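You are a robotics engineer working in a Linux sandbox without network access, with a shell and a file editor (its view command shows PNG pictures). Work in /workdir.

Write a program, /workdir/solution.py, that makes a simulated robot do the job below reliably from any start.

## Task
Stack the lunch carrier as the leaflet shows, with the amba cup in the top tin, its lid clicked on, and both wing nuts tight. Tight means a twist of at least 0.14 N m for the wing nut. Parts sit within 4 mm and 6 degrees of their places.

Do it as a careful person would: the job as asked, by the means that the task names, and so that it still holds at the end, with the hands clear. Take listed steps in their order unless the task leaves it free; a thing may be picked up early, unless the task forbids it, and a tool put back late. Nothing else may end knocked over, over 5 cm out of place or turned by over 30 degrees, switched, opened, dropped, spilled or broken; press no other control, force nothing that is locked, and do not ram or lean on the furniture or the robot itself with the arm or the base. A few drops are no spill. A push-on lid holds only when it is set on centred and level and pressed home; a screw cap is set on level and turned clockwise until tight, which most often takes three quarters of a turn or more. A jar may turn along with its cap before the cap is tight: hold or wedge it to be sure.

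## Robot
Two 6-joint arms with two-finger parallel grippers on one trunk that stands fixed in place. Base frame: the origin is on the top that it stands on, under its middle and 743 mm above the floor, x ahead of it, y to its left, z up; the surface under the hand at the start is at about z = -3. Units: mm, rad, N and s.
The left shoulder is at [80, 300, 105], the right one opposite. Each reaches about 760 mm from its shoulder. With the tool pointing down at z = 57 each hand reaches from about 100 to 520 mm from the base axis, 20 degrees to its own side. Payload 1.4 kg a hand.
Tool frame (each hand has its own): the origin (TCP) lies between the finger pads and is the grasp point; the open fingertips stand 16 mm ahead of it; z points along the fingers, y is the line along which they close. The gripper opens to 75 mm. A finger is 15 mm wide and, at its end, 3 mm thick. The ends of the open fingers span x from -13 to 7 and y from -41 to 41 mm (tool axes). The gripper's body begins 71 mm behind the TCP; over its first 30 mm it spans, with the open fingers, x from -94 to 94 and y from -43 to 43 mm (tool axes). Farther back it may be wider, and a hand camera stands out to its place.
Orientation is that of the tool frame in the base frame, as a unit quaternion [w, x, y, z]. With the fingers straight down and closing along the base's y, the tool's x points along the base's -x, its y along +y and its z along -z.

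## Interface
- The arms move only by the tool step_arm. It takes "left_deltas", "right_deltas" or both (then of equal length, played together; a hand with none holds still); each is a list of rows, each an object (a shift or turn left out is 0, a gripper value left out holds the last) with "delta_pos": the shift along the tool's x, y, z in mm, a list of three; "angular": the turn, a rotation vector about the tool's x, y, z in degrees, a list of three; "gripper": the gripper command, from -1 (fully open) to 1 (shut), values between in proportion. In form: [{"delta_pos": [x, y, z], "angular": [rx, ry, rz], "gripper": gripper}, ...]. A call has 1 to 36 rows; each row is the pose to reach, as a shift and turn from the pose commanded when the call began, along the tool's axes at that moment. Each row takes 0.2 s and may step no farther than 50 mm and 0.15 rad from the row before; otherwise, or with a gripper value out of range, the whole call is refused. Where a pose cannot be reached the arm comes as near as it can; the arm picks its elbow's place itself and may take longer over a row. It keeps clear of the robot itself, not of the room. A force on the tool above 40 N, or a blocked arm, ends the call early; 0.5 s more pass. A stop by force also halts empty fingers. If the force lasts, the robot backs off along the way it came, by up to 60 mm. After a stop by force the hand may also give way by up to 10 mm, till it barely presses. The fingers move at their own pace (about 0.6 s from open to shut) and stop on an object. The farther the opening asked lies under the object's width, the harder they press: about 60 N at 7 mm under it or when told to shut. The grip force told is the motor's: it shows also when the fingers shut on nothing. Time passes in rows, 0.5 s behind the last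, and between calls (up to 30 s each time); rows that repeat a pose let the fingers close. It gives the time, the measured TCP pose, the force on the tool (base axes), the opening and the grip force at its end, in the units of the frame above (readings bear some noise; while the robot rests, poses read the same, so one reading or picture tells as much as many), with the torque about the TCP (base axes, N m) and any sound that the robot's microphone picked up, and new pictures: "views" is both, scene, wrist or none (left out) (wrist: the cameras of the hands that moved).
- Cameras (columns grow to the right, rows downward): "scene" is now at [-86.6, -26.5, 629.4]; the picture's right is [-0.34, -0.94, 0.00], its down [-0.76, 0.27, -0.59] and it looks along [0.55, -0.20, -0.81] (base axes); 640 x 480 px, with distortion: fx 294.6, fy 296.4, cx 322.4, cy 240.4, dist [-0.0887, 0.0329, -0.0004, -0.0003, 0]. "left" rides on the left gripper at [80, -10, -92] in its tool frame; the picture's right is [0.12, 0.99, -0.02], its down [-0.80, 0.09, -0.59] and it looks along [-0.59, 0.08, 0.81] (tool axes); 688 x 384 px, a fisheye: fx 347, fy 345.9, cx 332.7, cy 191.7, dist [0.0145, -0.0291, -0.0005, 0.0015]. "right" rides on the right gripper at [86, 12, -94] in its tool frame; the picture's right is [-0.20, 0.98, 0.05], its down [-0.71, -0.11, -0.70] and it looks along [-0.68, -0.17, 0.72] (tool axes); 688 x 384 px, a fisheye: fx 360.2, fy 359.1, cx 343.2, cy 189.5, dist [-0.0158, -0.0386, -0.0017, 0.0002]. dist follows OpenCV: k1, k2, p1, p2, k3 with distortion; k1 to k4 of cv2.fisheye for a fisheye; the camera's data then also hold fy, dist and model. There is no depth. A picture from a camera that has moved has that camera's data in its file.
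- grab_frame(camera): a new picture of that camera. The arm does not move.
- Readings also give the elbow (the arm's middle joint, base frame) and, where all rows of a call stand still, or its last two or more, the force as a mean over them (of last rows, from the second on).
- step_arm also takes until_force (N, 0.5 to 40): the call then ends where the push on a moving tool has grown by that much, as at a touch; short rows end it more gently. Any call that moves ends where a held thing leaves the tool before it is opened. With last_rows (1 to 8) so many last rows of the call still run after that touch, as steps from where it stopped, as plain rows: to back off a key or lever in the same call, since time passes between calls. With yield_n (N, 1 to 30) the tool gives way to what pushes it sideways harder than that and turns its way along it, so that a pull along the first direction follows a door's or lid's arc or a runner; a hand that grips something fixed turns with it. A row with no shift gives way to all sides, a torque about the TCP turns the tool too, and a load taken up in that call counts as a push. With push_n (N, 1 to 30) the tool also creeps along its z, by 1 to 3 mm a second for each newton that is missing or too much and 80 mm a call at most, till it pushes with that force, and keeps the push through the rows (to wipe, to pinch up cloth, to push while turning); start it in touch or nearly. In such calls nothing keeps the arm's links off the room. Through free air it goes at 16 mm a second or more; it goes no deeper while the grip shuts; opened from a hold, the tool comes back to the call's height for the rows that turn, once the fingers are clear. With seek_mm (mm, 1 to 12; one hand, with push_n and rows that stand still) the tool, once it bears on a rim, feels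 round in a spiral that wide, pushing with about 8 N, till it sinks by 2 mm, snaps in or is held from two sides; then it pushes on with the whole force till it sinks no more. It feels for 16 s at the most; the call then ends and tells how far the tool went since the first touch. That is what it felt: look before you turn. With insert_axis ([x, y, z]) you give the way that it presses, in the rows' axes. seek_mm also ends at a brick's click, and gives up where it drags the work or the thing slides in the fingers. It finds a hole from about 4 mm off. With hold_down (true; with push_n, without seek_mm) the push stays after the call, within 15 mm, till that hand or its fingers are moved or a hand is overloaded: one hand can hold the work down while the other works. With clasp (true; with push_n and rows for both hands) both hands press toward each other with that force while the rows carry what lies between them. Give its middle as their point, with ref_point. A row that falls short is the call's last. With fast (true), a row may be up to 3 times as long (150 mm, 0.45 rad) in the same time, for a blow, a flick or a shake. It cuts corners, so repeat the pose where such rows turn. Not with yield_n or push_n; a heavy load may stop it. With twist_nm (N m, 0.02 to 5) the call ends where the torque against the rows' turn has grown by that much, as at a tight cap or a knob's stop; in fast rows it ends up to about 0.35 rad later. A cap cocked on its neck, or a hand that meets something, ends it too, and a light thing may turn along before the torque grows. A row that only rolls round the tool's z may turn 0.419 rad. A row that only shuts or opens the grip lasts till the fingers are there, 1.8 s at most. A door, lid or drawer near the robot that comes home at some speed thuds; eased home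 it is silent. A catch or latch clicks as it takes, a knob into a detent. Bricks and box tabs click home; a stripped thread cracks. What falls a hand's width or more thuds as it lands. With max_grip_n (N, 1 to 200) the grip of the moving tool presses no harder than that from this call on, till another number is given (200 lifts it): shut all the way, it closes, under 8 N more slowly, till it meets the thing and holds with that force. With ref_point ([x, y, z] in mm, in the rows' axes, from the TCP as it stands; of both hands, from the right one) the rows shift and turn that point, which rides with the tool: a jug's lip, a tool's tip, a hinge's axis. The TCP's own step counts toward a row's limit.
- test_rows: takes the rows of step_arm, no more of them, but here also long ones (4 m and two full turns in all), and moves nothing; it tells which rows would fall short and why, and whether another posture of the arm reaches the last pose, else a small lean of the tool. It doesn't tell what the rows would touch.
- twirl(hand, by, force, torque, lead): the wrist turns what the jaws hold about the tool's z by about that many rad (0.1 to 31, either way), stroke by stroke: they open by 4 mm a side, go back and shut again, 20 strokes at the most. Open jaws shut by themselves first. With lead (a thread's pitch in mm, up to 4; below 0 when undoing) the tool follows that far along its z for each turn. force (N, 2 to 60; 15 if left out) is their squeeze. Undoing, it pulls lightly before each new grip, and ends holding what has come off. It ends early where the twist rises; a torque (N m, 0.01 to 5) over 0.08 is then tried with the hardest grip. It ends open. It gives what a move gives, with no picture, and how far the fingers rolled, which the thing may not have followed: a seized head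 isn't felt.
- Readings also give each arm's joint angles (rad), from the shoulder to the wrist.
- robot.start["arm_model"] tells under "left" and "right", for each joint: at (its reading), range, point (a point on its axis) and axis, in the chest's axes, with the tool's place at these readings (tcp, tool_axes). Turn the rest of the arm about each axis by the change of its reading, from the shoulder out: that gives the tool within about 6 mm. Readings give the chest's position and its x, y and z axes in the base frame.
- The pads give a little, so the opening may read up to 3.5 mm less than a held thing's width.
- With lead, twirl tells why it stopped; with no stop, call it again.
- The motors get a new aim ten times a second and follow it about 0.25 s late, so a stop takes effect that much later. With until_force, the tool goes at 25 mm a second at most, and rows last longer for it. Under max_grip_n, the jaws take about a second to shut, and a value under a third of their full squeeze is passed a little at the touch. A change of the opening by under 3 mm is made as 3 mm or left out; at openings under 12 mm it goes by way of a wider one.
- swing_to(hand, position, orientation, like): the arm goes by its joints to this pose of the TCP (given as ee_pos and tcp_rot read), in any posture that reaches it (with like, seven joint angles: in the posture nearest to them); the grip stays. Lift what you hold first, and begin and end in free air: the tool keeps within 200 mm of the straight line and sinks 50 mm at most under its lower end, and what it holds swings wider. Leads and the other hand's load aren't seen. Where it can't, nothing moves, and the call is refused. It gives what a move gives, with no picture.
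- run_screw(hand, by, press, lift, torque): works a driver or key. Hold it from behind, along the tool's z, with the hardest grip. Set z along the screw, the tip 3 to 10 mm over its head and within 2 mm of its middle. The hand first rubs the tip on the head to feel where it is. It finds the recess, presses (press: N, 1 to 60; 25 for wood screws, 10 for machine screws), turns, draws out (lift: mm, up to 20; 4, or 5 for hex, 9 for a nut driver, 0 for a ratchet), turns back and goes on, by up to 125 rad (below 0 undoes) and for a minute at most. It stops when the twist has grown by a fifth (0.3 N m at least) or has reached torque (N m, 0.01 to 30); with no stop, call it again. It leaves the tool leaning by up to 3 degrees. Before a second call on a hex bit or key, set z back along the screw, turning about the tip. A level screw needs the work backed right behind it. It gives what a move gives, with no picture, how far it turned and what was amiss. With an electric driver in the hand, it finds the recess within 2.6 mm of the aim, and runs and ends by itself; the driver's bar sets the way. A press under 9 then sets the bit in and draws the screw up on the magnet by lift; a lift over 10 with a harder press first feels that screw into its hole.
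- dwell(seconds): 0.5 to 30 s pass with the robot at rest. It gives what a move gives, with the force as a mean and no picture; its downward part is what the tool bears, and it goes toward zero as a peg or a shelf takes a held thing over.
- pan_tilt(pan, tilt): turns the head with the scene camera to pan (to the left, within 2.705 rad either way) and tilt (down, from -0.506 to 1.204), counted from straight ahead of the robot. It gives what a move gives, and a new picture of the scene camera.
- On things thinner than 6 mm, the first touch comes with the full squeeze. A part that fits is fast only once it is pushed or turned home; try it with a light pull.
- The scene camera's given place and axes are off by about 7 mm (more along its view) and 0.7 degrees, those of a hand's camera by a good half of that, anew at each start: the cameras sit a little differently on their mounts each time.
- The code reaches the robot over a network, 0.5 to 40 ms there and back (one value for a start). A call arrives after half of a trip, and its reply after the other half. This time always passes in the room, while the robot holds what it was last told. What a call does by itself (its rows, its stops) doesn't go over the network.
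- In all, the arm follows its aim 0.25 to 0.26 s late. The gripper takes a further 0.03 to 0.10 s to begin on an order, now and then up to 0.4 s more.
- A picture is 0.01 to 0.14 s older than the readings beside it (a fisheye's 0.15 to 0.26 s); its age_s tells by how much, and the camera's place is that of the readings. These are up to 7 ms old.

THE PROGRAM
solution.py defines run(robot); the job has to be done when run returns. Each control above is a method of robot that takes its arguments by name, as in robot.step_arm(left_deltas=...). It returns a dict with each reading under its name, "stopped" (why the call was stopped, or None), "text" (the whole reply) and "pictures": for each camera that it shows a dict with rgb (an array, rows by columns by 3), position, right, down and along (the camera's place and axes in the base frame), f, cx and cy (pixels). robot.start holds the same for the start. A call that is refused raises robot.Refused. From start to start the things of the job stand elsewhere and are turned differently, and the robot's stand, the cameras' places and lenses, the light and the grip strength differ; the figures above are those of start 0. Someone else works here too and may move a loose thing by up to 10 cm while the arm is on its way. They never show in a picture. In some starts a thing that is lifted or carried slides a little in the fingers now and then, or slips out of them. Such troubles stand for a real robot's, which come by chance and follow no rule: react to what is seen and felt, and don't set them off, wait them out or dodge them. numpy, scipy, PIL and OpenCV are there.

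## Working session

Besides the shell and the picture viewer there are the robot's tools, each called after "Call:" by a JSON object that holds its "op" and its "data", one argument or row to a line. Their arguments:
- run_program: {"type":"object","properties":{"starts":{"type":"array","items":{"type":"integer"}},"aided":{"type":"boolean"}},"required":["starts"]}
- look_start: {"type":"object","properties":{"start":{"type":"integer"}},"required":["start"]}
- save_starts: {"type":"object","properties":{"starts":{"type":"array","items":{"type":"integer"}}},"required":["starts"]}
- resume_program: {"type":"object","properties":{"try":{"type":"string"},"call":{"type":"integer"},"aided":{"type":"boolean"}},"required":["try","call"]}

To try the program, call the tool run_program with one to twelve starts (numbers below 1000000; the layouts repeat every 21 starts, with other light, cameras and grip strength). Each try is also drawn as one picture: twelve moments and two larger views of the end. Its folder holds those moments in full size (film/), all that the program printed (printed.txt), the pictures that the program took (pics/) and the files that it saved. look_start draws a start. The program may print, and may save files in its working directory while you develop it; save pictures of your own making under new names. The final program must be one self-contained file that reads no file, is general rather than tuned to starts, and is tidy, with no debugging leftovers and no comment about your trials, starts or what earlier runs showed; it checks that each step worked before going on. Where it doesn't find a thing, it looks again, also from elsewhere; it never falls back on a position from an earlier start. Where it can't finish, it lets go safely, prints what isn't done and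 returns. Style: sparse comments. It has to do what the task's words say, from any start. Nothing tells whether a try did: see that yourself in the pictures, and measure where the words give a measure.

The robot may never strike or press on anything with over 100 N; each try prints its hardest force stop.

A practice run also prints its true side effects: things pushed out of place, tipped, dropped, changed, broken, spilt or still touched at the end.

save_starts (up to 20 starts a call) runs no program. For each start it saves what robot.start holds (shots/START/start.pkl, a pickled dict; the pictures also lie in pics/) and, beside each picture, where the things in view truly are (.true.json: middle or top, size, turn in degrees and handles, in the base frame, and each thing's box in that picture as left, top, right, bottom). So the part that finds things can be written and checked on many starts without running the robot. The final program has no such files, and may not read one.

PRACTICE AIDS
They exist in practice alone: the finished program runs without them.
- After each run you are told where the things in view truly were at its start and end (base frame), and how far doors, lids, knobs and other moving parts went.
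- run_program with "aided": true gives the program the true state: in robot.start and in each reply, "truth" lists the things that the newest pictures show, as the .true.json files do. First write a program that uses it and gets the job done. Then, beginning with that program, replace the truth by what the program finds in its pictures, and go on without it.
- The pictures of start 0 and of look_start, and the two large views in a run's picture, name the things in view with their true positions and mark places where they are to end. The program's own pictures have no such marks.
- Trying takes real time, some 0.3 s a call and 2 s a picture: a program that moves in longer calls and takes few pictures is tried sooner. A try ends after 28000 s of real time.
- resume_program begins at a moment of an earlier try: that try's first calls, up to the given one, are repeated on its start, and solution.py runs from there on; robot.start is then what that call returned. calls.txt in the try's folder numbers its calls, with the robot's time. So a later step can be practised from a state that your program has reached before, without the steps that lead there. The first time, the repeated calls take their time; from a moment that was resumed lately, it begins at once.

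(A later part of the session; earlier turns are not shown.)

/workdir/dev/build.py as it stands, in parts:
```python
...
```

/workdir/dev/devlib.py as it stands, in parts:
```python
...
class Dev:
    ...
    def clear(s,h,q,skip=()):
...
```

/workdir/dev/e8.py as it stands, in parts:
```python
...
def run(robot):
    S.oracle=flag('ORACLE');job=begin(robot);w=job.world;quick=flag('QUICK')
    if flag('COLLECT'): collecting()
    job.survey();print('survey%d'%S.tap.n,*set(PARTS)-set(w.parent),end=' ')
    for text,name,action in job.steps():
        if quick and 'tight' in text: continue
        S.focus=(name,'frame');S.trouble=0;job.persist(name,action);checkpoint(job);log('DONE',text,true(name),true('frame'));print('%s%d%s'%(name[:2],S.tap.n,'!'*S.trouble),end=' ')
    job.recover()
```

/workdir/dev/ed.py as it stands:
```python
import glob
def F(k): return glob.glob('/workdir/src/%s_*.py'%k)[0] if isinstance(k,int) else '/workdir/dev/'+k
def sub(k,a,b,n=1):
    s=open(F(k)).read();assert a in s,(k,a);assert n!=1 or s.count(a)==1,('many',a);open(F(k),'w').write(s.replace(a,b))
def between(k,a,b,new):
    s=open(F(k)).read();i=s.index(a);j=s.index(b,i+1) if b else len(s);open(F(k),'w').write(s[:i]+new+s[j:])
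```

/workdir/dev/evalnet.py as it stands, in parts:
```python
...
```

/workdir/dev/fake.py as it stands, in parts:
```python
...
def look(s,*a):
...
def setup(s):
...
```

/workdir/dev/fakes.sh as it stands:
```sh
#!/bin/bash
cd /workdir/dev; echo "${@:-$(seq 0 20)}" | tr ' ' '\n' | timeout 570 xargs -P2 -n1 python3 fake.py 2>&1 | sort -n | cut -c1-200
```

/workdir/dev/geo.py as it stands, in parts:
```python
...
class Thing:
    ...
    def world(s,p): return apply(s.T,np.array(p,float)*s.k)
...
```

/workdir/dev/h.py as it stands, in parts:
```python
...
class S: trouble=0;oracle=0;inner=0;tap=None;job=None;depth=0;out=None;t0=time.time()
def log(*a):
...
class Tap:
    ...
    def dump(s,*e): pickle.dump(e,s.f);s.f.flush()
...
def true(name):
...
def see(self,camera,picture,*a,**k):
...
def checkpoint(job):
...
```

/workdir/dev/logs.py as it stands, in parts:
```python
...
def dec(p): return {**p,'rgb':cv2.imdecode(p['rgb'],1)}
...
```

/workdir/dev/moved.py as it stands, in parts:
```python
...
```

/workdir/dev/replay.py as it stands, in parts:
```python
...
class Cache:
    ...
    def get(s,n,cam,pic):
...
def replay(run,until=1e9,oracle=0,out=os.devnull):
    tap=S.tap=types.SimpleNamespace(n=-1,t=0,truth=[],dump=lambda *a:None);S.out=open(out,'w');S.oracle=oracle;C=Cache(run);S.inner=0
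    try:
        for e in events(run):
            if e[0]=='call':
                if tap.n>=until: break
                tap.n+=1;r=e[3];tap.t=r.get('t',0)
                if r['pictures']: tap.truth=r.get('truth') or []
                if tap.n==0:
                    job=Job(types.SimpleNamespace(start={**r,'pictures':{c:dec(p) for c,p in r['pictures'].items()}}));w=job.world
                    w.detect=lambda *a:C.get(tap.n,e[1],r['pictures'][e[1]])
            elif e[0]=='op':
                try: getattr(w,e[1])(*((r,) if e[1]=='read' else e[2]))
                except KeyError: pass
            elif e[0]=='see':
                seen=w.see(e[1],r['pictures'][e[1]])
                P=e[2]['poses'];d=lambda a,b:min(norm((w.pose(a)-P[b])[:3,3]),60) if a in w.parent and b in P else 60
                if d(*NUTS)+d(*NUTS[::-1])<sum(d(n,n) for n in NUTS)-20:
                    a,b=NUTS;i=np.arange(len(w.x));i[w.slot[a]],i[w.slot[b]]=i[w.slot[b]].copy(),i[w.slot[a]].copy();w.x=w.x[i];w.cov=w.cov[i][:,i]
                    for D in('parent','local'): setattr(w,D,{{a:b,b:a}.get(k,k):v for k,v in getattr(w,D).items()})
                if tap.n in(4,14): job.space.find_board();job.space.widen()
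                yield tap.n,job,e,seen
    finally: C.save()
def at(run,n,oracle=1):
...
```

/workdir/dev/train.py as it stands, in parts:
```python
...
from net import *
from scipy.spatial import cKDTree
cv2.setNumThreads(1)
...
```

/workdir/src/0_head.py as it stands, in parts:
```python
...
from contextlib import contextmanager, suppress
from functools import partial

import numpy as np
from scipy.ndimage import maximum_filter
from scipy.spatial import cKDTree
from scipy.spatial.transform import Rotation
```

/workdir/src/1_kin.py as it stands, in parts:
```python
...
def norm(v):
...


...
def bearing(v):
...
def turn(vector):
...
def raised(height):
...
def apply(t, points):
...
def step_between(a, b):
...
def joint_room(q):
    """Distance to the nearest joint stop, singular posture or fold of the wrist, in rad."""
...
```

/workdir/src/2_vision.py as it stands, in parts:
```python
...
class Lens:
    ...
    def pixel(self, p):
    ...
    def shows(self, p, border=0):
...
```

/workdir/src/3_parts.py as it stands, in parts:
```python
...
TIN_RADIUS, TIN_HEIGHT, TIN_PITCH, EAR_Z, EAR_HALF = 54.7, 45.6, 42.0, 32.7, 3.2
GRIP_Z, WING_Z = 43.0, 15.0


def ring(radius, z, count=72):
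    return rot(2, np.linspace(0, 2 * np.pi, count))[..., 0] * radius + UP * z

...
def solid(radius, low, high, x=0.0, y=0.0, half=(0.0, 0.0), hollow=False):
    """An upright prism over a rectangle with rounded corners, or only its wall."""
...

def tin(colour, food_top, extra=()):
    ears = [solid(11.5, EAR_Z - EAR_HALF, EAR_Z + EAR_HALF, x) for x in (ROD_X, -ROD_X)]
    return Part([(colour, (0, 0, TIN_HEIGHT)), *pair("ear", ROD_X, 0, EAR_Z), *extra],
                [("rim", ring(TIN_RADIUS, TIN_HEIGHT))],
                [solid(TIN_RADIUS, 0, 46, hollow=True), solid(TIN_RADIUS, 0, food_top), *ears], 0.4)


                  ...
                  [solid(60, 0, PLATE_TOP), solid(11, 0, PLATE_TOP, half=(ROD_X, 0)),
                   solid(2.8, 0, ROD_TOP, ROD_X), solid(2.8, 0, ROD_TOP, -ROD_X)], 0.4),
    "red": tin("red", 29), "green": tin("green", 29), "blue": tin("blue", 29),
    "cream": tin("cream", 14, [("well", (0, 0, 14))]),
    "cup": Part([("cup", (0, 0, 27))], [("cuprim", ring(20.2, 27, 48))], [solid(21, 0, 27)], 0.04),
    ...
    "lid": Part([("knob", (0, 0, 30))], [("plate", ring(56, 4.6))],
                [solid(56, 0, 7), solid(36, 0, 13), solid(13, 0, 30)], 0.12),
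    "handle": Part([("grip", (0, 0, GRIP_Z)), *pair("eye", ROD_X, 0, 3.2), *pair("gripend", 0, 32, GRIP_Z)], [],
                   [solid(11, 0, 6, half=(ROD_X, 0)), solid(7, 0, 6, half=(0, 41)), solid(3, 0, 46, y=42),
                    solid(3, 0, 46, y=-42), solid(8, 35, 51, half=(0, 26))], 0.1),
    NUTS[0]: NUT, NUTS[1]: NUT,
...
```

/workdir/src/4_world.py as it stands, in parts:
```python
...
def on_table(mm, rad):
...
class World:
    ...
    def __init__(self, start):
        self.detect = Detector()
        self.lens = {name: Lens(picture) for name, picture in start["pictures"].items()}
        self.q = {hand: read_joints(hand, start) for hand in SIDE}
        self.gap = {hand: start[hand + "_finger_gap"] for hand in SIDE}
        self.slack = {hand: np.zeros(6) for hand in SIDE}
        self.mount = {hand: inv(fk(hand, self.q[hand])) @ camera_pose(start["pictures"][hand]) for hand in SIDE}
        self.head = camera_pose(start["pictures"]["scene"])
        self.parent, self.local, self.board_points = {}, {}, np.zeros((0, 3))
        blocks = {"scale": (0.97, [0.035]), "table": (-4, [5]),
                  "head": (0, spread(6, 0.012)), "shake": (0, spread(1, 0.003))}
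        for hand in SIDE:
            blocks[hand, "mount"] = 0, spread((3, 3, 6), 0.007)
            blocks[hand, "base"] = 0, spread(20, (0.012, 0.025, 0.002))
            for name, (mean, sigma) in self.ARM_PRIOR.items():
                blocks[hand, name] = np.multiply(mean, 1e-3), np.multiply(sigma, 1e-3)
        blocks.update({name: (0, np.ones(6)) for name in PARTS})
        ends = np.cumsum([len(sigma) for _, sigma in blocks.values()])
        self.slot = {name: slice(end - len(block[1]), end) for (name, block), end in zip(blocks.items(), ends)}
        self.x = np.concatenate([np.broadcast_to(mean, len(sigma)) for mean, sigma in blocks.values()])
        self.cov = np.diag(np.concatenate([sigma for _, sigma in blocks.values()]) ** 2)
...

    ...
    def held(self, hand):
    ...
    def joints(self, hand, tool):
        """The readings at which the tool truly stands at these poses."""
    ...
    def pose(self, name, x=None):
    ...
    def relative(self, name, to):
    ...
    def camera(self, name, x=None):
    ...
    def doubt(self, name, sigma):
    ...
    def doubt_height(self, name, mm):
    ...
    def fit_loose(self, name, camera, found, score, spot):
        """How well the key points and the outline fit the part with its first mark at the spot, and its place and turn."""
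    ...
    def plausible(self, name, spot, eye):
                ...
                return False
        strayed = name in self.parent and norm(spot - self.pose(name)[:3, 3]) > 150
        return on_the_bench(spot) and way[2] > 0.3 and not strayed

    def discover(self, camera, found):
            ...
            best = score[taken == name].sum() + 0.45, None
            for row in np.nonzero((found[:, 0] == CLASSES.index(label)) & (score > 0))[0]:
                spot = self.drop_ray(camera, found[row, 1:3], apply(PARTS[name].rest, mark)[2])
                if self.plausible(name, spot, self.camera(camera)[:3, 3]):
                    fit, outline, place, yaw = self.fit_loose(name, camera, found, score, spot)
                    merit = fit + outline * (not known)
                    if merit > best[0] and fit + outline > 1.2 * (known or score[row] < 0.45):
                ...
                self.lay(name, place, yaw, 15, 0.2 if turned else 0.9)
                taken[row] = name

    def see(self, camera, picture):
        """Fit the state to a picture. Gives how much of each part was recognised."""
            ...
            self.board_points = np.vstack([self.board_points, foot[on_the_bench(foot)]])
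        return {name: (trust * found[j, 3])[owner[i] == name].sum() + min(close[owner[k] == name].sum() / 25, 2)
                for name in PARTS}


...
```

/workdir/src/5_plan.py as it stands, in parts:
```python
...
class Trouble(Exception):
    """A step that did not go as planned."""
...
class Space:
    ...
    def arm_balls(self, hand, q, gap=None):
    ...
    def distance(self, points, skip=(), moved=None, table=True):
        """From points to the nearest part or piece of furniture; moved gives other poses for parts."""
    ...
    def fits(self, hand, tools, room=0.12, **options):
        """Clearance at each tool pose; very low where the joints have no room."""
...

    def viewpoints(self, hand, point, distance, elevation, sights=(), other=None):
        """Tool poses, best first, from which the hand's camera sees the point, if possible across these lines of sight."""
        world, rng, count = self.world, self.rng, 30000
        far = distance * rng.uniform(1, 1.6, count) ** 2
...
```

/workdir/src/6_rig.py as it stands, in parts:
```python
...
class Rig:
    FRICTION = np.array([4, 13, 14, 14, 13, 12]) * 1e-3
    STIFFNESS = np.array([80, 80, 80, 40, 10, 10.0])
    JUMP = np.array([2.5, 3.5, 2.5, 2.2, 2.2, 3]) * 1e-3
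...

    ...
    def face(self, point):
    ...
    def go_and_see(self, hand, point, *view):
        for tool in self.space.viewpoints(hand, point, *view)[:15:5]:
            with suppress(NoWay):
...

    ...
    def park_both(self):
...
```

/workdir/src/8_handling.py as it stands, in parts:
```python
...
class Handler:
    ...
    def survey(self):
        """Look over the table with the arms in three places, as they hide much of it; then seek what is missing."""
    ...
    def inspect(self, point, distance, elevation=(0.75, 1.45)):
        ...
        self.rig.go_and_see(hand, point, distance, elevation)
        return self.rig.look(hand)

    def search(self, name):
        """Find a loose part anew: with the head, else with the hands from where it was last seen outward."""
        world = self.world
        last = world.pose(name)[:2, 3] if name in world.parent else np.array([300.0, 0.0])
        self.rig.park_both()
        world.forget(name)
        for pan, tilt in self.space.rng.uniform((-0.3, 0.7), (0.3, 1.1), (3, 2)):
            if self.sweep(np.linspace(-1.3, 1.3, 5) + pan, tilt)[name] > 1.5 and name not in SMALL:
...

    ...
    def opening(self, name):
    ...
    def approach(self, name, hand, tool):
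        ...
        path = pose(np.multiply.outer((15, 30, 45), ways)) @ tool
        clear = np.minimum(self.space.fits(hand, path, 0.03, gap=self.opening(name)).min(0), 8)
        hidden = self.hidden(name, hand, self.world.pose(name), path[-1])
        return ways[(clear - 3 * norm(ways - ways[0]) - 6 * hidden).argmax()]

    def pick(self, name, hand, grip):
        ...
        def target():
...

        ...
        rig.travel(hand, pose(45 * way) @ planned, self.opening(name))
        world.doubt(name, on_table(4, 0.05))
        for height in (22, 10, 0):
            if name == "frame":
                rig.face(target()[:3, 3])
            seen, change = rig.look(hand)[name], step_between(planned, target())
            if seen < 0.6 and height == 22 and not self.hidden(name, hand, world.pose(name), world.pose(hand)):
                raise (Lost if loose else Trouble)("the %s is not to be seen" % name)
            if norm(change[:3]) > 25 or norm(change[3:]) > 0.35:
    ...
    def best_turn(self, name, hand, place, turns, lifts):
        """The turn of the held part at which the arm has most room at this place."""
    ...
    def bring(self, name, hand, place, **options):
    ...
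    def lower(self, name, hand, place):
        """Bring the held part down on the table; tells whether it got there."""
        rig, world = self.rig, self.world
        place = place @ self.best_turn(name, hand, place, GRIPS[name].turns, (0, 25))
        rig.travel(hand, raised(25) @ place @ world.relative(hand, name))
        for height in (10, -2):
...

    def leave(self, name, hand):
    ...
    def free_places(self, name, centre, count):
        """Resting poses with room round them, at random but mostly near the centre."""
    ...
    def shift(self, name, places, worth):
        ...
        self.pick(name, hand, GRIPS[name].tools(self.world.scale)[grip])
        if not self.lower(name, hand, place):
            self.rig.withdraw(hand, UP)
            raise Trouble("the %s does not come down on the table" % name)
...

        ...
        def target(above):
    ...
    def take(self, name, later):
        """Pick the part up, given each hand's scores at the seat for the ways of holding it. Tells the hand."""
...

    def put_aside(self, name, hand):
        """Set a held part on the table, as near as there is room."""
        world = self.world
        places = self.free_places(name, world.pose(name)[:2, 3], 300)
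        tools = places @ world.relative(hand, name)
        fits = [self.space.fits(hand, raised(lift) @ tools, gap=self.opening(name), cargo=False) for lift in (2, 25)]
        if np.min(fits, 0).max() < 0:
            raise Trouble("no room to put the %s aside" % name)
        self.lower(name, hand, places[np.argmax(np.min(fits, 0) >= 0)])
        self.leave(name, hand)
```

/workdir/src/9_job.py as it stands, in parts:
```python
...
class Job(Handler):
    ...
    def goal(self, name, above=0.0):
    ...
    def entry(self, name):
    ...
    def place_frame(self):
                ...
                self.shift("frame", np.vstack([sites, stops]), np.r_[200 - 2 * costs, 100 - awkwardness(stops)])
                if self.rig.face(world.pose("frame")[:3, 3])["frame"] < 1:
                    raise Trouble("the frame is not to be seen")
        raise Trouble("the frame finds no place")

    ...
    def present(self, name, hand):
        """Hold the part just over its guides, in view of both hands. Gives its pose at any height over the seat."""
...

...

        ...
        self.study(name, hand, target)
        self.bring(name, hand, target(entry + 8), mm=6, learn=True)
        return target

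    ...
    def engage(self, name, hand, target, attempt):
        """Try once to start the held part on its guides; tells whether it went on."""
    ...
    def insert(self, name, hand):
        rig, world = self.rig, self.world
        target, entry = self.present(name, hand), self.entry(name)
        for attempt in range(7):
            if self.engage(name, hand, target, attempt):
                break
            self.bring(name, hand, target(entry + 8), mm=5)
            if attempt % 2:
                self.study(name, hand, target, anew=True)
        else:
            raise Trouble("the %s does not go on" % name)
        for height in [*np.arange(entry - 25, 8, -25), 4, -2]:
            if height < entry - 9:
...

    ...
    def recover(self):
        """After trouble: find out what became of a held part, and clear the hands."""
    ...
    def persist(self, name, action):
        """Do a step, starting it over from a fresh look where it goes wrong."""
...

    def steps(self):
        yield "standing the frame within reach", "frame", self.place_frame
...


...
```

```bash
cd /workdir/dev; python3 - <<'EOF'
from ed import *
sub(0,"from scipy.spatial import cKDTree","from scipy.optimize import linear_sum_assignment\nfrom scipy.spatial import cKDTree")
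# parts
sub(3,"GRIP_Z, WING_Z = 43.0, 15.0\n","""GRIP_Z, WING_Z = 43.0, 15.0
PAINTS = {  # logarithms of green over red, blue over green, and brightness
    "red": (-0.55, -0.08, -0.21), "green": (0.28, -0.24, -0.2), "blue": (0.15, 0.31, -0.18), "cream": (-0.03, -0.16, 0),
}
""")
sub(3,"def tin(colour, food_top, extra=()):","def tin(colour, food_top=29, mass=0.28, extra=()):")
sub(3,"*ears], 0.4)","*ears], mass)")
sub(3,"-ROD_X)], 0.4),","-ROD_X)], 0.25),")
sub(3,'''"red": tin("red", 29), "green": tin("green", 29), "blue": tin("blue", 29),
    "cream": tin("cream", 14, [''','''"red": tin("red"), "green": tin("green"), "blue": tin("blue"),
    "cream": tin("cream", 14, 0.17, [''')
sub(3,"solid(13, 0, 30)], 0.12)","solid(13, 0, 30)], 0.09)")
sub(3,"half=(0, 26))], 0.1)","half=(0, 26))], 0.07)")
sub(6,"[80, 80, 80, 40, 10, 10.0]","[80, 80, 80, 13, 10, 10.0]")
# world
sub(4,"""np.zeros((0, 3))
        blocks""","""np.zeros((0, 3))
        self.paint = {name: [] for name in TINS}
        blocks""")
sub(4,"""        strayed = name in""","""        if name in TINS and any(norm((spot - self.pose(other)[:3, 3])[:2]) < 60 for other in self.loose_tins() if other != name):
            return False
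        strayed = name in""")
sub(4,"""            for row in np.nonzero((found[:, 0] == CLASSES.index(label)) & (score > 0))[0]:
                spot""","""            kinds = [label] + [other for other in self.loose_tins() if name in TINS and not known]
            shown = np.c_[np.where(np.isin(np.take(CLASSES, found[:, 0].astype(int)), kinds), CLASSES.index(label), found[:, 0]),
                          found[:, 1:]]
            for row in np.nonzero((shown[:, 0] == CLASSES.index(label)) & (score > 0))[0]:
                spot""")
sub(4,"self.fit_loose(name, camera, found, score, spot)\n                    merit","self.fit_loose(name, camera, shown, score, spot)\n                    merit")
sub(4,"""                taken[row] = name

""","""                taken[row], self.paint[name] = name, []

    def loose_tins(self):
        return [name for name in TINS if self.parent.get(name) == "table"]

    def note_paint(self, name, camera, rgb):
        \"\"\"Take the colour of a tin's wall where it faces the camera.\"\"\"
        lens, eye, place = self.lens[camera], self.camera(camera), self.pose(name)[:3, 3]
        arc = rot(2, bearing(eye[:3, 3] - place) + np.linspace(-0.8, 0.8, 15))[..., 0] * TIN_RADIUS
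        wall = apply(inv(eye), place + np.linspace(arc + 8 * UP, arc + 28 * UP, 5).reshape(-1, 3) * self.scale)
        columns, rows = lens.pixel(wall[lens.shows(wall, 2)]).round().astype(int).T
        if len(rows) >= 20:
            colour = np.log(np.median(rgb[rows, columns], 0) + 3)
            self.paint[name].append([*np.diff(colour), 0.3 * (colour.mean() - np.log(rgb.mean()))])

    def name_tins(self):
        \"\"\"Deal the loose tins' names out by their paint.\"\"\"
        names = [name for name in self.loose_tins() if self.paint[name]]
        tins = [(self.pose(name), self.paint[name]) for name in names]
        unlike = [[norm(np.median(paint, 0) - PAINTS[name]) ** 2 for _, paint in tins] for name in names]
        for new, old in zip(*linear_sum_assignment(np.reshape(unlike, (len(names), len(names))))):
            if new != old:
                place, self.paint[names[new]] = tins[old]
                self.put(names[new], "table", inv(self.pose("table")) @ place, on_table(5, 0.1))

""")
sub(4,"""        return {name: (trust * found[j, 3])[owner[i] == name].sum() + min(close[owner[k] == name].sum() / 25, 2)
                for name in PARTS}
""","""        seen = {name: (trust * found[j, 3])[owner[i] == name].sum() + min(close[owner[k] == name].sum() / 25, 2)
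                for name in PARTS}
        for name in self.loose_tins():
            if seen[name] > 1.2:
                self.note_paint(name, camera, picture["rgb"])
        self.name_tins()
        return seen
""")
sub('replay.py',"seen=w.see(e[1],r['pictures'][e[1]])","seen=w.see(e[1],dec(r['pictures'][e[1]]) if w.loose_tins() or tap.n<30 else r['pictures'][e[1]])")
# viewpoints
between(5,"        world, rng, count = self.world, self.rng, 30000","",'''        world, rng, partner, shape = self.world, self.rng, OTHER[hand], (50, 700)
        slope = np.clip(rng.uniform(*elevation, shape[1]) + rng.normal(0, 0.3, shape[1]), 0, 1.5)
        axes = aim(rng.uniform(-np.pi, np.pi, shape[1]), np.pi / 2 - slope)
        screens, size, tool = self.arm_balls(partner, world.q[partner] if other is None else other[0])
        load = {name: tool @ world.relative(name, partner) for name in [world.held(partner)] if name}
        along = np.geomspace(10, distance, 24)[:, None]
        rays = point - along[..., None] * axes[..., 2]
        free = np.minimum(self.distance(rays, ("frame", *NUTS), load), (norm(rays[..., None, :] - screens) - size).min(-1))
        cost = 8 * np.abs(slope - np.clip(slope, *elevation)) + np.interp((free / along).min(0), (-0.05, 0.15), (10, 0))
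        cost += sum(6 * (axes[..., 2] @ sight / norm(sight)) ** 4 for sight in sights)
        far, pitch = rng.uniform(1, 1.8, shape) ** 2, rng.uniform(-0.36, -0.1, shape)
        aside = rng.uniform(-1, 1, shape) * np.where(pitch < -0.3, 0.35, 0.13)  # clear of the camera's own fingers
        eyes = pose(point - distance * axes[..., 2] * far[..., None],
                    axes @ rot(2, rng.uniform(-np.pi, np.pi, shape)) @ rot(0, pitch) @ rot(1, aside))
        tools = eyes.reshape(-1, 4, 4) @ inv(world.camera(hand)) @ world.pose(hand)
        q = world.joints(hand, tools)
        cost = (cost + 3 * far).ravel() + 0.3 * norm(q - world.q[hand])
        within, best = np.nonzero(joint_room(q) > 0.12)[0], []
        for batch in np.array_split(within[np.argsort(cost[within])], 30):
            for i in batch[self.fits(hand, tools[batch], gap=OPEN, other=other) > 24]:
                if all(norm(q[i] - q[j]) > 0.5 for j in best):
                    best.append(i)
                    yield tools[i]
''')
sub(0,"from functools import partial\n","from functools import partial\nfrom itertools import islice\n")
sub(6,"for tool in self.space.viewpoints(hand, point, *view)[:15:5]:","for tool in islice(self.space.viewpoints(hand, point, *view), 4):")
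# handling
sub(8,"""        clear = np.minimum(self.space.fits(hand, path, 0.03, gap=self.opening(name)).min(0), 8)
""","""        clear = np.minimum((self.space.fits(hand, path, 0.03, gap=self.opening(name)).T - (0, 3, 6)).min(-1), 8)
""")
sub(8,"""        world.doubt(name, on_table(4, 0.05))
        for height in (22, 10, 0):
            if name == "frame":""","""        least = 1.5 if PARTS[name].lines else 0.6
        for height in (22, 10, 0):
            world.doubt(name, on_table(4, 0.05) / (1 if height == 22 else 3))
            if name == "frame":""")
sub(8,"if seen < 0.6 and height == 22","if seen < least and height == 22")
sub(8,"""        if name == "frame":
            self.world.doubt_height(name, 25)
            self.rig.face(self.world.pose(name)[:3, 3])
        self.rig.look(hand)
""","""        self.rig.look(hand)
        if name == "frame":
            self.world.doubt_height(name, 25)
            self.rig.face(self.world.pose(name)[:3, 3])
""")
sub(9,"""                if self.rig.face(world.pose("frame")[:3, 3])["frame"] < 1:
                    raise""","""                self.rig.park_both()
                if self.rig.face(world.pose("frame")[:3, 3])["frame"] < 1:
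                    raise""")
sub(9,"""        self.bring(name, hand, target(entry + 8), mm=6, learn=True)
        return target""","""        for above in (16, 12, 8):
            self.bring(name, hand, target(entry + above), mm=6, learn=True)
        return target""")
EOF
grep -n "seen" /workdir/dev/moved.py | head -5; cat /workdir/dev/fake.py
```

```text
"""Planner check with a perfect fake robot: fake.py starts..."""
from h import *
import json,glob,h
def truth(s):
    T={}
    for f in glob.glob('/workdir/shots/%d/pics/*.true.json'%s):
        for t in json.load(open(f))['things']:
            if t['name'] in NAMES: T[NAMES[t['name']],tuple(t['centre'])]=t
    return list(T.values())
ALL=dict.fromkeys(PARTS,3.)
def send(self,hand,postures,gap=None,**k):
    w=self.world;S.tap.n+=1
    if np.isnan(postures).any(): raise Trouble('out of reach')
    if gap is not None:
        f=sys._getframe()
        while gap==0 and f.f_code.co_name not in('pick','stroke','steady','drag'): f=f.f_back
        w.gap[hand]=gap or (GRIPS[f.f_locals['name']].width*w.scale if f.f_code.co_name=='pick' else 20*(f.f_code.co_name!='drag'))
    return {}
def follow(self,hand,postures,rest=2,learn=False,**k):
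    w=self.world;send(self,hand,postures,**k);before=w.pose(hand);w.q[hand]=postures[-1];n=w.held(hand)
    if sys._getframe(1).f_code.co_name=='wind':
        a=-step_between(before,w.pose(hand))[5];S.turned[n]+=a;w.local[n]=w.local[n]@raised(-a*.155);return {hand+'_moment':(0,0,.09+.5*max(S.turned[n]-S.seat,0))}
    return {}
Rig.reaches=lambda *a:True;Rig.send=send;Rig.follow=follow;Rig.anchor=lambda s,hd:s.adrift.discard(hd)
def look(s,*a):
    S.tap.n+=len(a);return ALL
FB=Space.find_board;Rig.look=look;Rig.gaze=lambda s,*a:look(s,1);Rig.push=lambda s,*a:setattr(s,'sounds','snap');Space.find_board=lambda s:0;Handler.search=lambda s,n:0
_rel=Handler.release
def release(s,name,hand,parent):
    _rel(s,name,hand,parent)
    if parent!='table': s.world.local[name][2,3]=s.seat(name)[2,3]
Handler.release=release
_route=Space.route
def route(s,*a,**k):
    try: return _route(s,*a,**k)
    except NoWay:
        d=s.world.detect;s.world.detect=None;pickle.dump((s,a,k),open('/tmp/data/noway_%s_%d.pkl'%(S.out.name.split('start')[1].split('/')[0],S.tap.n),'wb'));s.world.detect=d;raise
Space.route=route
def setup(s):
    class R: start=pickle.load(open('/workdir/shots/%d/start.pkl'%(s%21),'rb'))
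    S.tap=types.SimpleNamespace(n=0,t=0,truth=truth(s%21),dump=lambda *a:None);os.makedirs('/tmp/data/fake/999_start%d'%s,exist_ok=True);S.out=open('/tmp/data/fake/999_start%d/trace.txt'%s,'w');S.turned=dict.fromkeys(NUTS,0.);S.seat=5
    job=Job(R);w=job.world;oracle(w,S.tap.truth);oracle(w,S.tap.truth);job.space.rng=np.random.default_rng(s)
    for t in S.tap.truth:
        if 'leaflet' in t['name']:
            Rm=rot(2,np.radians(t['yaw']));c=np.array(t['centre']);Rm=Rm if Rm[:,1]@c>0 else Rm@rot(2,np.pi)
            B=pose((*(c-Rm[:,1]*t['size'][1]/2)[:2],w.table),Rm);w.board_points=apply(B,np.outer(np.linspace(-.48,.48,50)*t['size'][0],(1,0,0)));FB(job.space)
    return job
if __name__=='__main__':
  for s in map(int,sys.argv[1:]):
    job=setup(s);t0=time.process_time();o=[]
    try:
        job.survey()
        for text,name,action in job.steps():
            n=S.tap.n;S.trouble=0;job.persist(name,action);o.append('%s%d%s'%(name[:2],S.tap.n-n,'!'*S.trouble))
        job.recover()
    except Trouble as e: o.append('FAIL %s'%e)
    except Exception: o.append('FAIL '+' '.join([l for l in traceback.format_exc().split('\n') if l and not l.startswith('    ')][-2:]))
    T=open(S.out.name).read();F=job.world.pose('frame')
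    print(s,' '.join(x for x in o if '!' in x or 'FAIL' in x),S.tap.n,'picks',T.count('.pick ')-10,F[:2,3].round(),int(np.degrees(bearing(F[:3,0]))%180),'cpu%d'%(time.process_time()-t0),set(l.split('TROUBLE ')[1] for l in T.split('\n') if 'TROUBLE' in l) or '',flush=True)
```

```bash
cd /workdir/dev; python3 - <<'EOF'
from ed import *
between(4,"            kinds = [label]","            for row in np.nonzero((shown","""            shown = found.copy()
            if name in TINS and not known:  # it may pass for a tin that is found already
                shown[np.isin(found[:, 0], [CLASSES.index(other) for other in self.loose_tins()]), 0] = CLASSES.index(label)
""")
sub(4,"""                taken[row], self.paint[name] = name, []
""","""                taken[row] = name
                if name in TINS:
                    self.paint[name] = [PAINTS[name]]
""")
sub(4,"self.paint = {name: [] for name in TINS}","self.paint = {name: [PAINTS[name]] for name in TINS}")
sub(4,"names = [name for name in self.loose_tins() if self.paint[name]]","names = self.loose_tins()")
sub(9,"""        target, entry = self.present(name, hand), self.entry(name)
        for attempt in range(7):
            if self.engage(name, hand, target, attempt):
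                break
""","""        target, entry = self.present(name, hand), self.entry(name)
        grip = world.relative(hand, name)
        for attempt in range(7):
            if self.engage(name, hand, target, attempt):
                break
            tool = target(0) @ world.relative(hand, name)
            if (norm(step_between(target(0) @ grip, tool)[3:]) > 0.2
                    and self.space.fits(hand, tool[None], 0.02, cargo=False) < 0):
                raise Trouble("the %s has turned in the fingers" % name)
""")
between(8,"    def put_aside(","",'''    def put_aside(self, name, hand):
        """Set a held part on the table, as near as there is room and as level as its grip allows."""
        world = self.world
        grip, spots = world.relative(hand, name), self.free_places(name, world.pose(name)[:2, 3], 300)
        for tilt in (0, 0.25, -0.25, 0.5, -0.5):
            places = spots @ pose(r=turn(tilt * grip[:3, 1]))
            places = raised(world.table - apply(places, PARTS[name].shell * world.scale)[..., 2].min(-1)) @ places
            fits = np.min([self.space.fits(hand, raised(lift) @ places @ grip, gap=self.opening(name), cargo=False)
                           for lift in (2, 25)], 0) >= 0
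            if fits.any():
                self.lower(name, hand, places[fits.argmax()])
                return self.leave(name, hand)
        raise Trouble("no room to put the %s aside" % name)
''')
sub(8,"""        place = place @ self.best_turn(name, hand, place, GRIPS[name].turns, (0, 25))
""","")
sub(8,"""        if not self.lower(name, hand, place):
""","""        if not self.lower(name, hand, place @ self.best_turn(name, hand, place, GRIPS[name].turns, (0, 25))):
""")
EOF
python3 build.py; cat moved.py; ./fakes.sh 0 3 8 10
```

```text
413273
"""moved.py RUN... : things that moved while not held"""
from logs import *
from h import NAMES
for run in sys.argv[1:]:
    n=-1;last={};out=[];touched={}
    for e in events(run):
        if e[0]=='call': n+=1;r=e[3]
        elif e[0]=='see':
            for k,p in e[2]['parent'].items():
                if p!='table': touched[k.split()[-1]]=n
            for t in r.get('truth') or []:
                k=NAMES.get(t['name'])
                if k is None or k=='nut': continue
                if k in last and touched.get(k,-1)<last[k][0]:
                    d=np.subtract(t['centre'],last[k][1]['centre']);a=wrap(t['yaw']-last[k][1]['yaw'],360)
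                    if norm(d)>(9 if k=='frame' else 4) or abs(a)>8: out.append('%s %d-%d %s %d'%(k,last[k][0],n,d.astype(int).tolist(),a))
                last[k]=n,t
    print(run,'; '.join(out))
0  874 picks 3 [314.  20.] 89 cpu48 
3  960 picks 4 [292.  60.] 89 cpu70 {'no place to look from'}
8  883 picks 2 [314.  20.] 89 cpu61 
10  841 picks 1 [270.  60.] 89 cpu49 
```

```bash
cd /workdir/dev; grep -a -B6 TROUBLE /tmp/data/fake/999_start3/trace.txt | cut -c1-150 | head -30; grep -a '\.pick ' /tmp/data/fake/999_start0/trace.txt | cut -c1-50 | tr '\n' ';'
python3 - <<'EOF'
from replay import *
for run in('036.193','036.199'):
    job=at(run,40,0);w=job.world
    print(run,{n:(w.pose(n)[:2,3].round(),np.median(w.paint[n],0).round(2).tolist(),len(w.paint[n])) for n in w.loose_tins()})
EOF
```

```text
 787    0.0 ....best_turn second nut right T[292. 125. 199.]/-90 A(36, 4, 4) (0,3,26)
 787    0.0 .... -> T[0. 0. 0.]/-170
 787    0.0 ....travel right T[281. 122. 242.]/-170
 790    0.0 ....study second nut right fn
 790    0.0 .....watch right [292.1 125.  213.8] A(4, 4, 4) (0.15,0.55) ()
 790    0.0 ......go_and_see left [292.1 125.  213.8] 150 (0.15,0.55) ([129.5   2.1  45.2]) A(5, 6)
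 790    0.0 .......TROUBLE no place to look from
 791    0.0 .....watch right [292.1 125.  213.8] A(4, 4, 4) (0.15,0.55) ([ 117.  -264.   -51.6])
 791    0.0 ......go_and_see left [292.1 125.  213.8] 150 (0.15,0.55) ([129.5   2.1  45.2],[ 117.  -264.   -51.6]) A(5, 6)
 791    0.0 .......TROUBLE no place to look from
--
 806    0.0 ....study second nut right fn
 806    0.0 .....watch right [292.1 125.  213.8] A(4, 4, 4) (0.15,0.55) ()
 806    0.0 ......go_and_see left [292.1 125.  213.8] 150 (0.15,0.55) ([129.5   2.1  45.2]) A(5, 6)
 806    0.0 .......travel left T[282. 247. 253.]/98 75
 808    0.0 .....watch right [292.1 125.  213.8] A(4, 4, 4) (0.15,0.55) ([  80.1 -215.2    0. ])
 808    0.0 ......go_and_see left [292.1 125.  213.8] 150 (0.15,0.55) ([129.5   2.1  45.2],[  80.1 -215.2    0. ]) A(5, 6)
 808    0.0 .......TROUBLE no place to look from
  30    0.0 ......pick green left T[-5. 51. 48.]/1;  53    0.0 ...pick frame right T[62. -3. 82.]/-10;  86    0.0 ...pick red left T[  5. -52.  48.]/-16; 150    0.0 ...pick green left T[  5. -52.  48.]/-; 212    0.0 ...pick blue left T[-5. 52. 48.]/11; 268    0.0 ...pick cream right T[34. 39. 48.]/-34; 318    0.0 ...pick cup right T[-5.  0. 28.]/180; 360    0.0 ....pick cap right T[ 4.  2. 17.]/29; 410    0.0 ...pick lid right T[ 6. -0. 31.]/0; 451    0.0 .....pick handle right T[-1. -1. 46.]/; 474    0.0 ...pick handle left T[ 1.  4. 45.]/99; 524    0.0 ...pick nut right T[ 0. 12. 15.]/89; 698    0.0 ...pick second nut right T[ 0. 12. 17.;036.193 {'red': (array([669., 533.]), [-0.51, 0.03, -0.23], 13), 'green': (array([519., 343.]), [0.28, -0.32, -0.21], 15), 'blue': (array([165., -13.]), [0.13, 0.15, -0.2], 17), 'cream': (array([411., -10.]), [-0.06, -0.21, -0.02], 19)}
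036.199 {'red': (array([203., 372.]), [-0.47, 0.04, -0.22], 6), 'green': (array([381., 405.]), [0.4, -0.25, -0.2], 12), 'blue': (array([397., -20.]), [0.35, 0.36, -0.17], 16), 'cream': (array([123., -62.]), [0.06, -0.12, 0.02], 13)}
```

```bash
cd /workdir/dev; cat > vp4.py <<'EOF'
from fake import *
V=Space.viewpoints;cases=[]
def vp(s,*a):
    if sys._getframe(3).f_code.co_name=='watch' or sys._getframe(2).f_code.co_name=='watch':
        d=s.world.detect;s.world.detect=None;cases.append((s.world.held(OTHER[a[0]]),pickle.dumps((s,a))));s.world.detect=d
    return V(s,*a)
Space.viewpoints=vp
for s in map(int,sys.argv[1:]):
    job=setup(s);job.survey();cases.clear()
    for text,name,action in job.steps():
        if 'tight' not in text: job.persist(name,action)
    pickle.dump(cases,open('/tmp/data/vpcases_%d.pkl'%s,'wb'))
EOF
python3 vp4.py 3 & python3 vp4.py 10; wait
python3 - <<'EOF'
from logs import *
import time
F=Space.fits
for L in(3,10):
  for name,b in pickle.load(open('/tmp/data/vpcases_%d.pkl'%L,'rb')):
    s,a=pickle.loads(b);log=[]
    Space.fits=lambda *x,**k:(log.append(F(*x,**k)),log[-1])[1]
    t=time.process_time();V=list(s.viewpoints(*a));c=np.concatenate(log);o=''
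    for v in V[:2]:
        e=(v@s.world.mount[a[0]])[:3,3]-a[1];o+=' d%d el%.2f'%(norm(e),np.arcsin(e[2]/norm(e)))
    print(L,name,a[0],a[3],len(c),(c>10).sum(),(c>24).sum(),len(V),o,'%.1f'%(time.process_time()-t))
EOF
```

```text
3 red left (0.8, 1.2) 401 119 67 10  d154 el1.19 d152 el1.16 0.3
3 red left (0.15, 0.55) 615 145 79 25  d168 el0.27 d152 el0.70 0.3
3 green left (0.8, 1.2) 389 299 214 41  d150 el1.19 d151 el1.12 0.3
3 green left (0.15, 0.55) 773 629 416 79  d157 el0.55 d159 el0.61 0.4
3 blue right (0.8, 1.2) 944 114 60 25  d223 el0.86 d231 el0.92 0.5
3 blue right (0.15, 0.55) 1849 281 170 60  d196 el0.51 d182 el0.42 0.7
3 cream right (0.8, 1.2) 903 690 530 85  d151 el1.16 d158 el1.09 0.4
3 cream right (0.15, 0.55) 1717 1415 1098 176  d156 el0.54 d168 el0.50 0.8
3 cup left (0.8, 1.2) 1554 46 16 7  d257 el0.77 d286 el1.05 0.6
3 cap left (0.8, 1.2) 1386 74 33 19  d238 el0.90 d252 el1.13 0.6
3 lid right (0.8, 1.2) 1369 181 117 41  d241 el0.82 d250 el0.81 0.6
3 lid right (0.15, 0.55) 2656 700 505 123  d236 el0.37 d234 el0.20 1.0
3 handle right (0.8, 1.2) 1108 598 468 74  d150 el1.04 d152 el0.82 0.5
3 handle right (0.15, 0.55) 1620 888 636 136  d156 el0.31 d160 el0.46 0.7
3 nut left (0.15, 0.55) 1838 577 380 92  d228 el0.52 d236 el0.51 0.8
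3 nut left (0.15, 0.55) 1912 630 384 88  d226 el-0.00 d281 el-0.00 0.8
3 nut left (0.15, 0.55) 1877 587 386 94  d224 el0.50 d227 el0.62 0.8
3 nut left (0.15, 0.55) 1671 564 355 88  d230 el0.00 d237 el0.00 0.7
3 second nut left (0.15, 0.55) 626 4 0 0  0.4
3 second nut left (0.15, 0.55) 570 1 0 0  0.4
3 second nut left (0.15, 0.55) 686 4 0 0  0.4
3 second nut left (0.15, 0.55) 603 4 1 1  d222 el0.71 0.4
10 red right (0.8, 1.2) 772 304 186 42  d152 el0.95 d170 el1.15 0.4
10 red right (0.15, 0.55) 1657 717 475 100  d163 el0.38 d166 el0.33 0.6
10 green right (0.8, 1.2) 766 297 192 44  d164 el1.13 d161 el1.01 0.4
10 green right (0.15, 0.55) 1841 832 554 106  d156 el0.52 d155 el0.49 0.7
10 blue right (0.8, 1.2) 749 48 25 10  d217 el0.92 d263 el0.96 0.4
10 blue right (0.15, 0.55) 1617 215 118 39  d249 el0.28 d228 el0.30 0.6
10 cream right (0.8, 1.2) 820 544 382 64  d153 el0.96 d169 el0.94 0.4
10 cream right (0.15, 0.55) 1650 1329 1003 142  d152 el0.46 d171 el0.48 0.7
10 cup left (0.8, 1.2) 1498 12 3 2  d298 el0.89 d271 el0.27 0.6
10 cap left (0.8, 1.2) 1181 7 1 1  d317 el0.53 0.5
10 lid right (0.8, 1.2) 1411 155 102 42  d267 el0.89 d310 el0.81 0.6
10 lid right (0.15, 0.55) 2770 696 486 115  d234 el0.50 d233 el0.38 1.1
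10 handle right (0.8, 1.2) 731 303 208 45  d156 el1.11 d156 el0.96 0.4
10 handle right (0.15, 0.55) 1674 798 551 100  d160 el0.62 d165 el0.22 0.7
10 nut left (0.15, 0.55) 534 17 8 6  d179 el0.12 d204 el0.32 0.3
10 nut left (0.15, 0.55) 481 19 6 3  d163 el0.69 d232 el0.18 0.3
10 nut left (0.15, 0.55) 493 13 3 3  d234 el0.28 d152 el0.99 0.4
10 nut left (0.15, 0.55) 453 23 6 3  d199 el0.00 d238 el0.32 0.3
10 second nut left (0.15, 0.55) 1776 465 253 73  d232 el0.52 d270 el0.52 0.7
10 second nut left (0.15, 0.55) 1912 520 302 69  d221 el-0.00 d229 el0.56 0.8
10 second nut left (0.15, 0.55) 1792 476 282 64  d251 el0.50 d251 el0.53 0.7
10 second nut left (0.15, 0.55) 1783 432 264 67  d212 el0.55 d252 el0.02 0.7
```

```bash
cd /workdir/dev; python3 - <<'EOF'
from ed import *
between(5,"    def viewpoints(","",'''    def sight(self, hand, point, ways, distance, other):
        """How wide the free cone is, in rad, along each way from the point toward this hand's camera."""
        world, partner = self.world, OTHER[hand]
        screens, size, tool = self.arm_balls(partner, world.q[partner] if other is None else other[0])
        load = {name: tool @ world.relative(name, partner) for name in [world.held(partner)] if name}
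        along = np.geomspace(10, distance, 20)[:, None]
        rays = point + along[..., None] * ways
        beside = (cdist(rays.reshape(-1, 3), screens) - size).min(-1).reshape(rays.shape[:2])
        return (np.minimum(self.distance(rays, ("frame", *NUTS), load), beside) / along).min(0)

    def viewpoints(self, hand, point, distance, elevation, sights=(), other=None):
        """Tool poses, best first, from which the hand's camera sees the point, if possible across these lines of sight."""
        world, rng = self.world, self.rng
        low, high = np.array([(-4, -4, 0, 1, -0.36, -1), (4, 4, 1.5, 3, -0.1, 1)])

        def judge(views):
            heading, roll, slope, far, pitch, aside = views.T
            axes = aim(heading, np.pi / 2 - slope, roll)
            aside = aside * np.where(pitch < -0.3, 0.35, 0.13)  # clear of the camera's own fingers
            eyes = pose(point - distance * axes[..., 2] * far[:, None], axes @ rot(0, pitch) @ rot(1, aside))
            tools = eyes @ inv(world.camera(hand)) @ world.pose(hand)
            clear = self.fits(hand, tools, gap=OPEN, other=other)
            cost = (3 * far + 8 * np.abs(slope - np.clip(slope, *elevation)) + 8 * ((pitch + 0.15) ** 2 + aside ** 2)
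                    + np.maximum(26 - clear, 0) / 2 + 0.3 * np.nan_to_num(norm(world.joints(hand, tools) - world.q[hand])))
            cost += sum(6 * (axes[..., 2] @ sight / norm(sight)) ** 4 for sight in sights)
            cone = np.full(len(views), -1.0)
            cone[clear > -50] = self.sight(hand, point, -axes[clear > -50, :, 2], distance, other)
            return cost + np.interp(cone, (-0.05, 0.15), (10, 0)), tools, clear

        views = rng.uniform(low, high, (30000, 6))
        views = views[np.argsort(judge(views)[0])[:60]]
        for size in np.geomspace(0.12, 0.02, 8):
            tries = (views + size * (high - low).clip(0, 3) * rng.normal(size=(8, *views.shape))).clip(low, high)
            tries[0] = views
            views = tries[judge(tries.reshape(-1, 6))[0].reshape(8, -1).argmin(0), np.arange(len(views))]
        cost, tools, clear = judge(views)
        while (clear > 20).any():
            best = tools[np.where(clear > 20, cost, np.inf).argmin()]
            clear[norm(world.joints(hand, tools) - world.joints(hand, best)) < 0.5] = 0
            yield best
''')
sub(0,"from scipy.spatial.transform","from scipy.spatial.distance import cdist\nfrom scipy.spatial.transform")
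EOF
python3 build.py; cat > vp5.py <<'EOF'
from logs import *
import time
for L in(3,10):
  for name,b in pickle.load(open('/tmp/data/vpcases_%d.pkl'%L,'rb')):
    if name in('red','green','handle','cream'): continue
    s,a=pickle.loads(b)
    t=time.process_time();V=list(s.viewpoints(*a));o='';t=time.process_time()-t
    for v in V[:2]:
        e=(v@s.world.mount[a[0]])[:3,3]-a[1];o+=' d%d el%.2f az%d c%.2f |'%(norm(e),np.arcsin(e[2]/norm(e)),np.degrees(bearing(e)),s.sight(a[0],a[1],e[None]/norm(e),150,a[5])[0])
    print(L,name,a[0],a[3],len(V),o,'%.1f'%t)
EOF
python3 vp5.py
```

```text
414032
3 blue right (0.8, 1.2) 15  d194 el0.81 az-99 c0.50 | d183 el0.93 az-93 c0.43 | 1.3
3 blue right (0.15, 0.55) 22  d202 el0.52 az-108 c0.38 | d231 el0.56 az-116 c0.41 | 1.3
3 cup left (0.8, 1.2) 29  d242 el0.79 az101 c-1.21 | d214 el0.87 az64 c-1.26 | 1.2
3 cap left (0.8, 1.2) 20  d207 el0.80 az118 c0.29 | d199 el1.05 az49 c0.31 | 1.2
3 lid right (0.8, 1.2) 12  d241 el0.81 az-77 c-0.57 | d266 el0.90 az-97 c-0.64 | 1.5
3 lid right (0.15, 0.55) 15  d231 el0.22 az-119 c-0.54 | d237 el0.15 az-130 c-0.61 | 1.7
3 nut left (0.15, 0.55) 17  d223 el0.51 az115 c0.16 | d229 el0.55 az114 c0.17 | 1.4
3 nut left (0.15, 0.55) 27  d253 el0.00 az143 c0.13 | d283 el0.02 az159 c0.11 | 1.3
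3 nut left (0.15, 0.55) 19  d220 el0.50 az115 c0.15 | d233 el0.51 az114 c0.16 | 1.3
3 nut left (0.15, 0.55) 24  d244 el0.00 az158 c0.13 | d245 el0.00 az143 c0.13 | 1.3
3 second nut left (0.15, 0.55) 5  d152 el0.94 az75 c0.18 | d149 el0.07 az127 c0.15 | 1.0
3 second nut left (0.15, 0.55) 6  d150 el0.84 az69 c0.19 | d216 el-0.00 az107 c0.16 | 1.0
3 second nut left (0.15, 0.55) 5  d220 el0.00 az119 c0.16 | d150 el0.93 az75 c0.19 | 1.0
3 second nut left (0.15, 0.55) 7  d150 el0.87 az67 c0.23 | d149 el0.53 az118 c0.07 | 1.0
10 blue right (0.8, 1.2) 18  d227 el0.85 az-88 c0.51 | d221 el0.75 az-104 c0.53 | 1.1
10 blue right (0.15, 0.55) 19  d239 el0.29 az-99 c0.17 | d249 el0.29 az-115 c0.17 | 1.1
10 cup left (0.8, 1.2) 16  d243 el0.76 az104 c-1.19 | d256 el0.77 az107 c-1.19 | 1.3
10 cap left (0.8, 1.2) 13  d328 el0.54 az89 c0.12 | d281 el0.43 az133 c0.02 | 1.1
10 lid right (0.8, 1.2) 17  d261 el0.81 az-69 c-0.55 | d290 el0.79 az-101 c-0.54 | 1.4
10 lid right (0.15, 0.55) 18  d231 el0.15 az-130 c-0.59 | d235 el0.16 az-131 c-0.58 | 1.7
10 nut left (0.15, 0.55) 10  d149 el0.55 az133 c0.19 | d158 el0.32 az140 c0.24 | 1.0
10 nut left (0.15, 0.55) 12  d150 el0.85 az106 c0.46 | d149 el0.62 az129 c0.23 | 1.0
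10 nut left (0.15, 0.55) 10  d168 el0.57 az134 c0.17 | d182 el0.34 az147 c0.16 | 1.0
10 nut left (0.15, 0.55) 11  d162 el0.25 az144 c0.25 | d207 el0.03 az147 c0.37 | 1.0
10 second nut left (0.15, 0.55) 14  d230 el0.52 az112 c0.16 | d233 el0.52 az110 c0.16 | 1.4
10 second nut left (0.15, 0.55) 19  d235 el0.00 az142 c0.12 | d265 el0.45 az160 c0.08 | 1.4
10 second nut left (0.15, 0.55) 14  d239 el0.50 az114 c0.15 | d234 el0.54 az112 c0.18 | 1.5
10 second nut left (0.15, 0.55) 21  d236 el0.00 az142 c0.12 | d269 el0.00 az159 c0.11 | 1.4
```

```bash
cd /workdir/dev; python3 - <<'EOF'
from ed import *
sub(5,'self.distance(rays, ("frame", *NUTS), load)','self.distance(rays, ("frame", "cup", "lid", *SMALL), load)')
EOF
python3 build.py; python3 vp5.py | grep -E 'cup|lid'; tail -3 /tmp/data/label36.log
```

```text
414047
3 cup left (0.8, 1.2) 19  d234 el0.81 az106 c0.27 | d218 el0.81 az120 c0.15 | 1.3
3 lid right (0.8, 1.2) 22  d235 el0.79 az-67 c0.33 | d248 el0.58 az-104 c0.15 | 1.6
3 lid right (0.15, 0.55) 17  d238 el0.17 az-123 c0.33 | d237 el0.27 az-115 c0.41 | 1.8
10 cup left (0.8, 1.2) 17  d235 el0.79 az108 c0.27 | d312 el0.55 az100 c0.15 | 1.3
10 lid right (0.8, 1.2) 18  d242 el0.81 az-64 c0.34 | d268 el0.57 az-107 c0.16 | 1.5
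10 lid right (0.15, 0.55) 19  d233 el0.15 az-128 c0.31 | d241 el0.30 az-116 c0.39 | 1.7
036.198 494 kept 288 bad 10
036.201 442 kept 262 bad 1
036.202 394 kept 246 bad 3
```

```bash
cd /workdir/dev; python3 - <<'EOF'
from ed import *
between(9,"    def steps(self):","",'''    def review(self):
        """With the hands clear, see that the carrier stands as built."""
        self.rig.park_both()
        if self.rig.face(self.goal("handle")[:3, 3])["handle"] < 1:
            raise Trouble("the finished carrier is not to be seen")

    def steps(self):
        yield "finding the parts", self.survey
        yield "standing the frame within reach", partial(self.persist, "frame", self.place_frame)
        for name in SEATS:
            fit = self.close_cup if name == "cap" else partial(self.stack, name)
            yield "fitting the " + name, partial(self.persist, name, fit)
            if name in NUTS:
                yield "tightening the " + name, partial(self.persist, name, partial(self.tighten, name))
        yield "checking the carrier", self.review


def run(robot):
    job = Job(robot)
    steps = dict(job.steps())
    try:
        for title in list(steps):
            steps[title]()
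            del steps[title]
        print("The carrier is stacked and both wing nuts are tight.")
    except Exception as trouble:
        print("Stopped: %s. Not done: %s." % (trouble, ", ".join(steps)))
        for _ in range(3):
            with suppress(Trouble, robot.Refused):
                return job.recover()
''')
between('e8.py',"    job.survey();print","",'''    for text,action in job.steps():
        if quick and 'tight' in text: continue
        name=getattr(action,'args',['frame'])[0]
        S.focus=(name,'frame');S.trouble=0;action();checkpoint(job);log('DONE',text,true(name),true('frame'));print('%s%d%s'%(name[:2],S.tap.n,'!'*S.trouble),*(set(PARTS)-set(w.parent) if 'finding' in text else ()),end=' ')
''')
sub('fake.py',"""        job.survey()
        for text,name,action in job.steps():
            n=S.tap.n;S.trouble=0;job.persist(name,action);""","""        for text,action in job.steps():
            name=getattr(action,'args',['frame'])[0];n=S.tap.n;S.trouble=0;action();""")
EOF
python3 build.py e_ema 12; cp weights.txt weights_e4.txt; python3 evalnet.py 030.53 030.57 | tail -8; ./fakes.sh 5 14; cat use.sh
```

```text
414552
hand red 5% fp0 e6.6 | green 18% fp0 e4.0 | blue 4% fp0 e3.4 | cream 41% fp0 e2.1 | ear 75% fp3 e1.6 | tip 66% fp4 e1.6 | foot 86% fp2 e1.4 | frame 35% fp0 e4.9 | knob 72% fp0 e3.3 | eye 81% fp2 e1.8 | gripend 86% fp4 e1.7 | grip 68% fp0 e3.3 | cup 72% fp0 e1.7 | cap 79% fp0 e1.0 | well 69% fp0 e2.0 | nut 94% fp1 e1.2 | wing 90% fp6 e1.0 | hub 87% fp2 e1.4 | finger 96% fp1 e1.0 | block 53% fp1 e3.8
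scene red 84% fp0 e1.2 | green 95% fp0 e1.4 | blue 62% fp0 e1.1 | cream 77% fp0 e1.6 | ear 95% fp11 e0.8 | tip 73% fp6 e1.4 | foot 97% fp1 e0.8 | frame 94% fp0 e1.7 | knob 93% fp1 e1.3 | eye 87% fp6 e0.8 | gripend 94% fp0 e1.0 | grip 84% fp0 e1.1 | cup 98% fp1 e0.7 | cap 92% fp1 e0.7 | well 81% fp0 e0.9 | nut 97% fp2 e0.7 | wing 90% fp6 e1.1 | hub 93% fp6 e1.8 | finger 0% fp2 e0.0 | block 89% fp2 e1.4
5  873 picks 2 [314.  -0.] 89 cpu91 
14  909 picks 4 [314.  60.] 89 cpu120 {'no free way for the left arm'}
#!/bin/bash
printf "import sys\nsys.path.insert(0,'/workdir/dev')\nfrom $1 import run\n" > /workdir/solution.py
```

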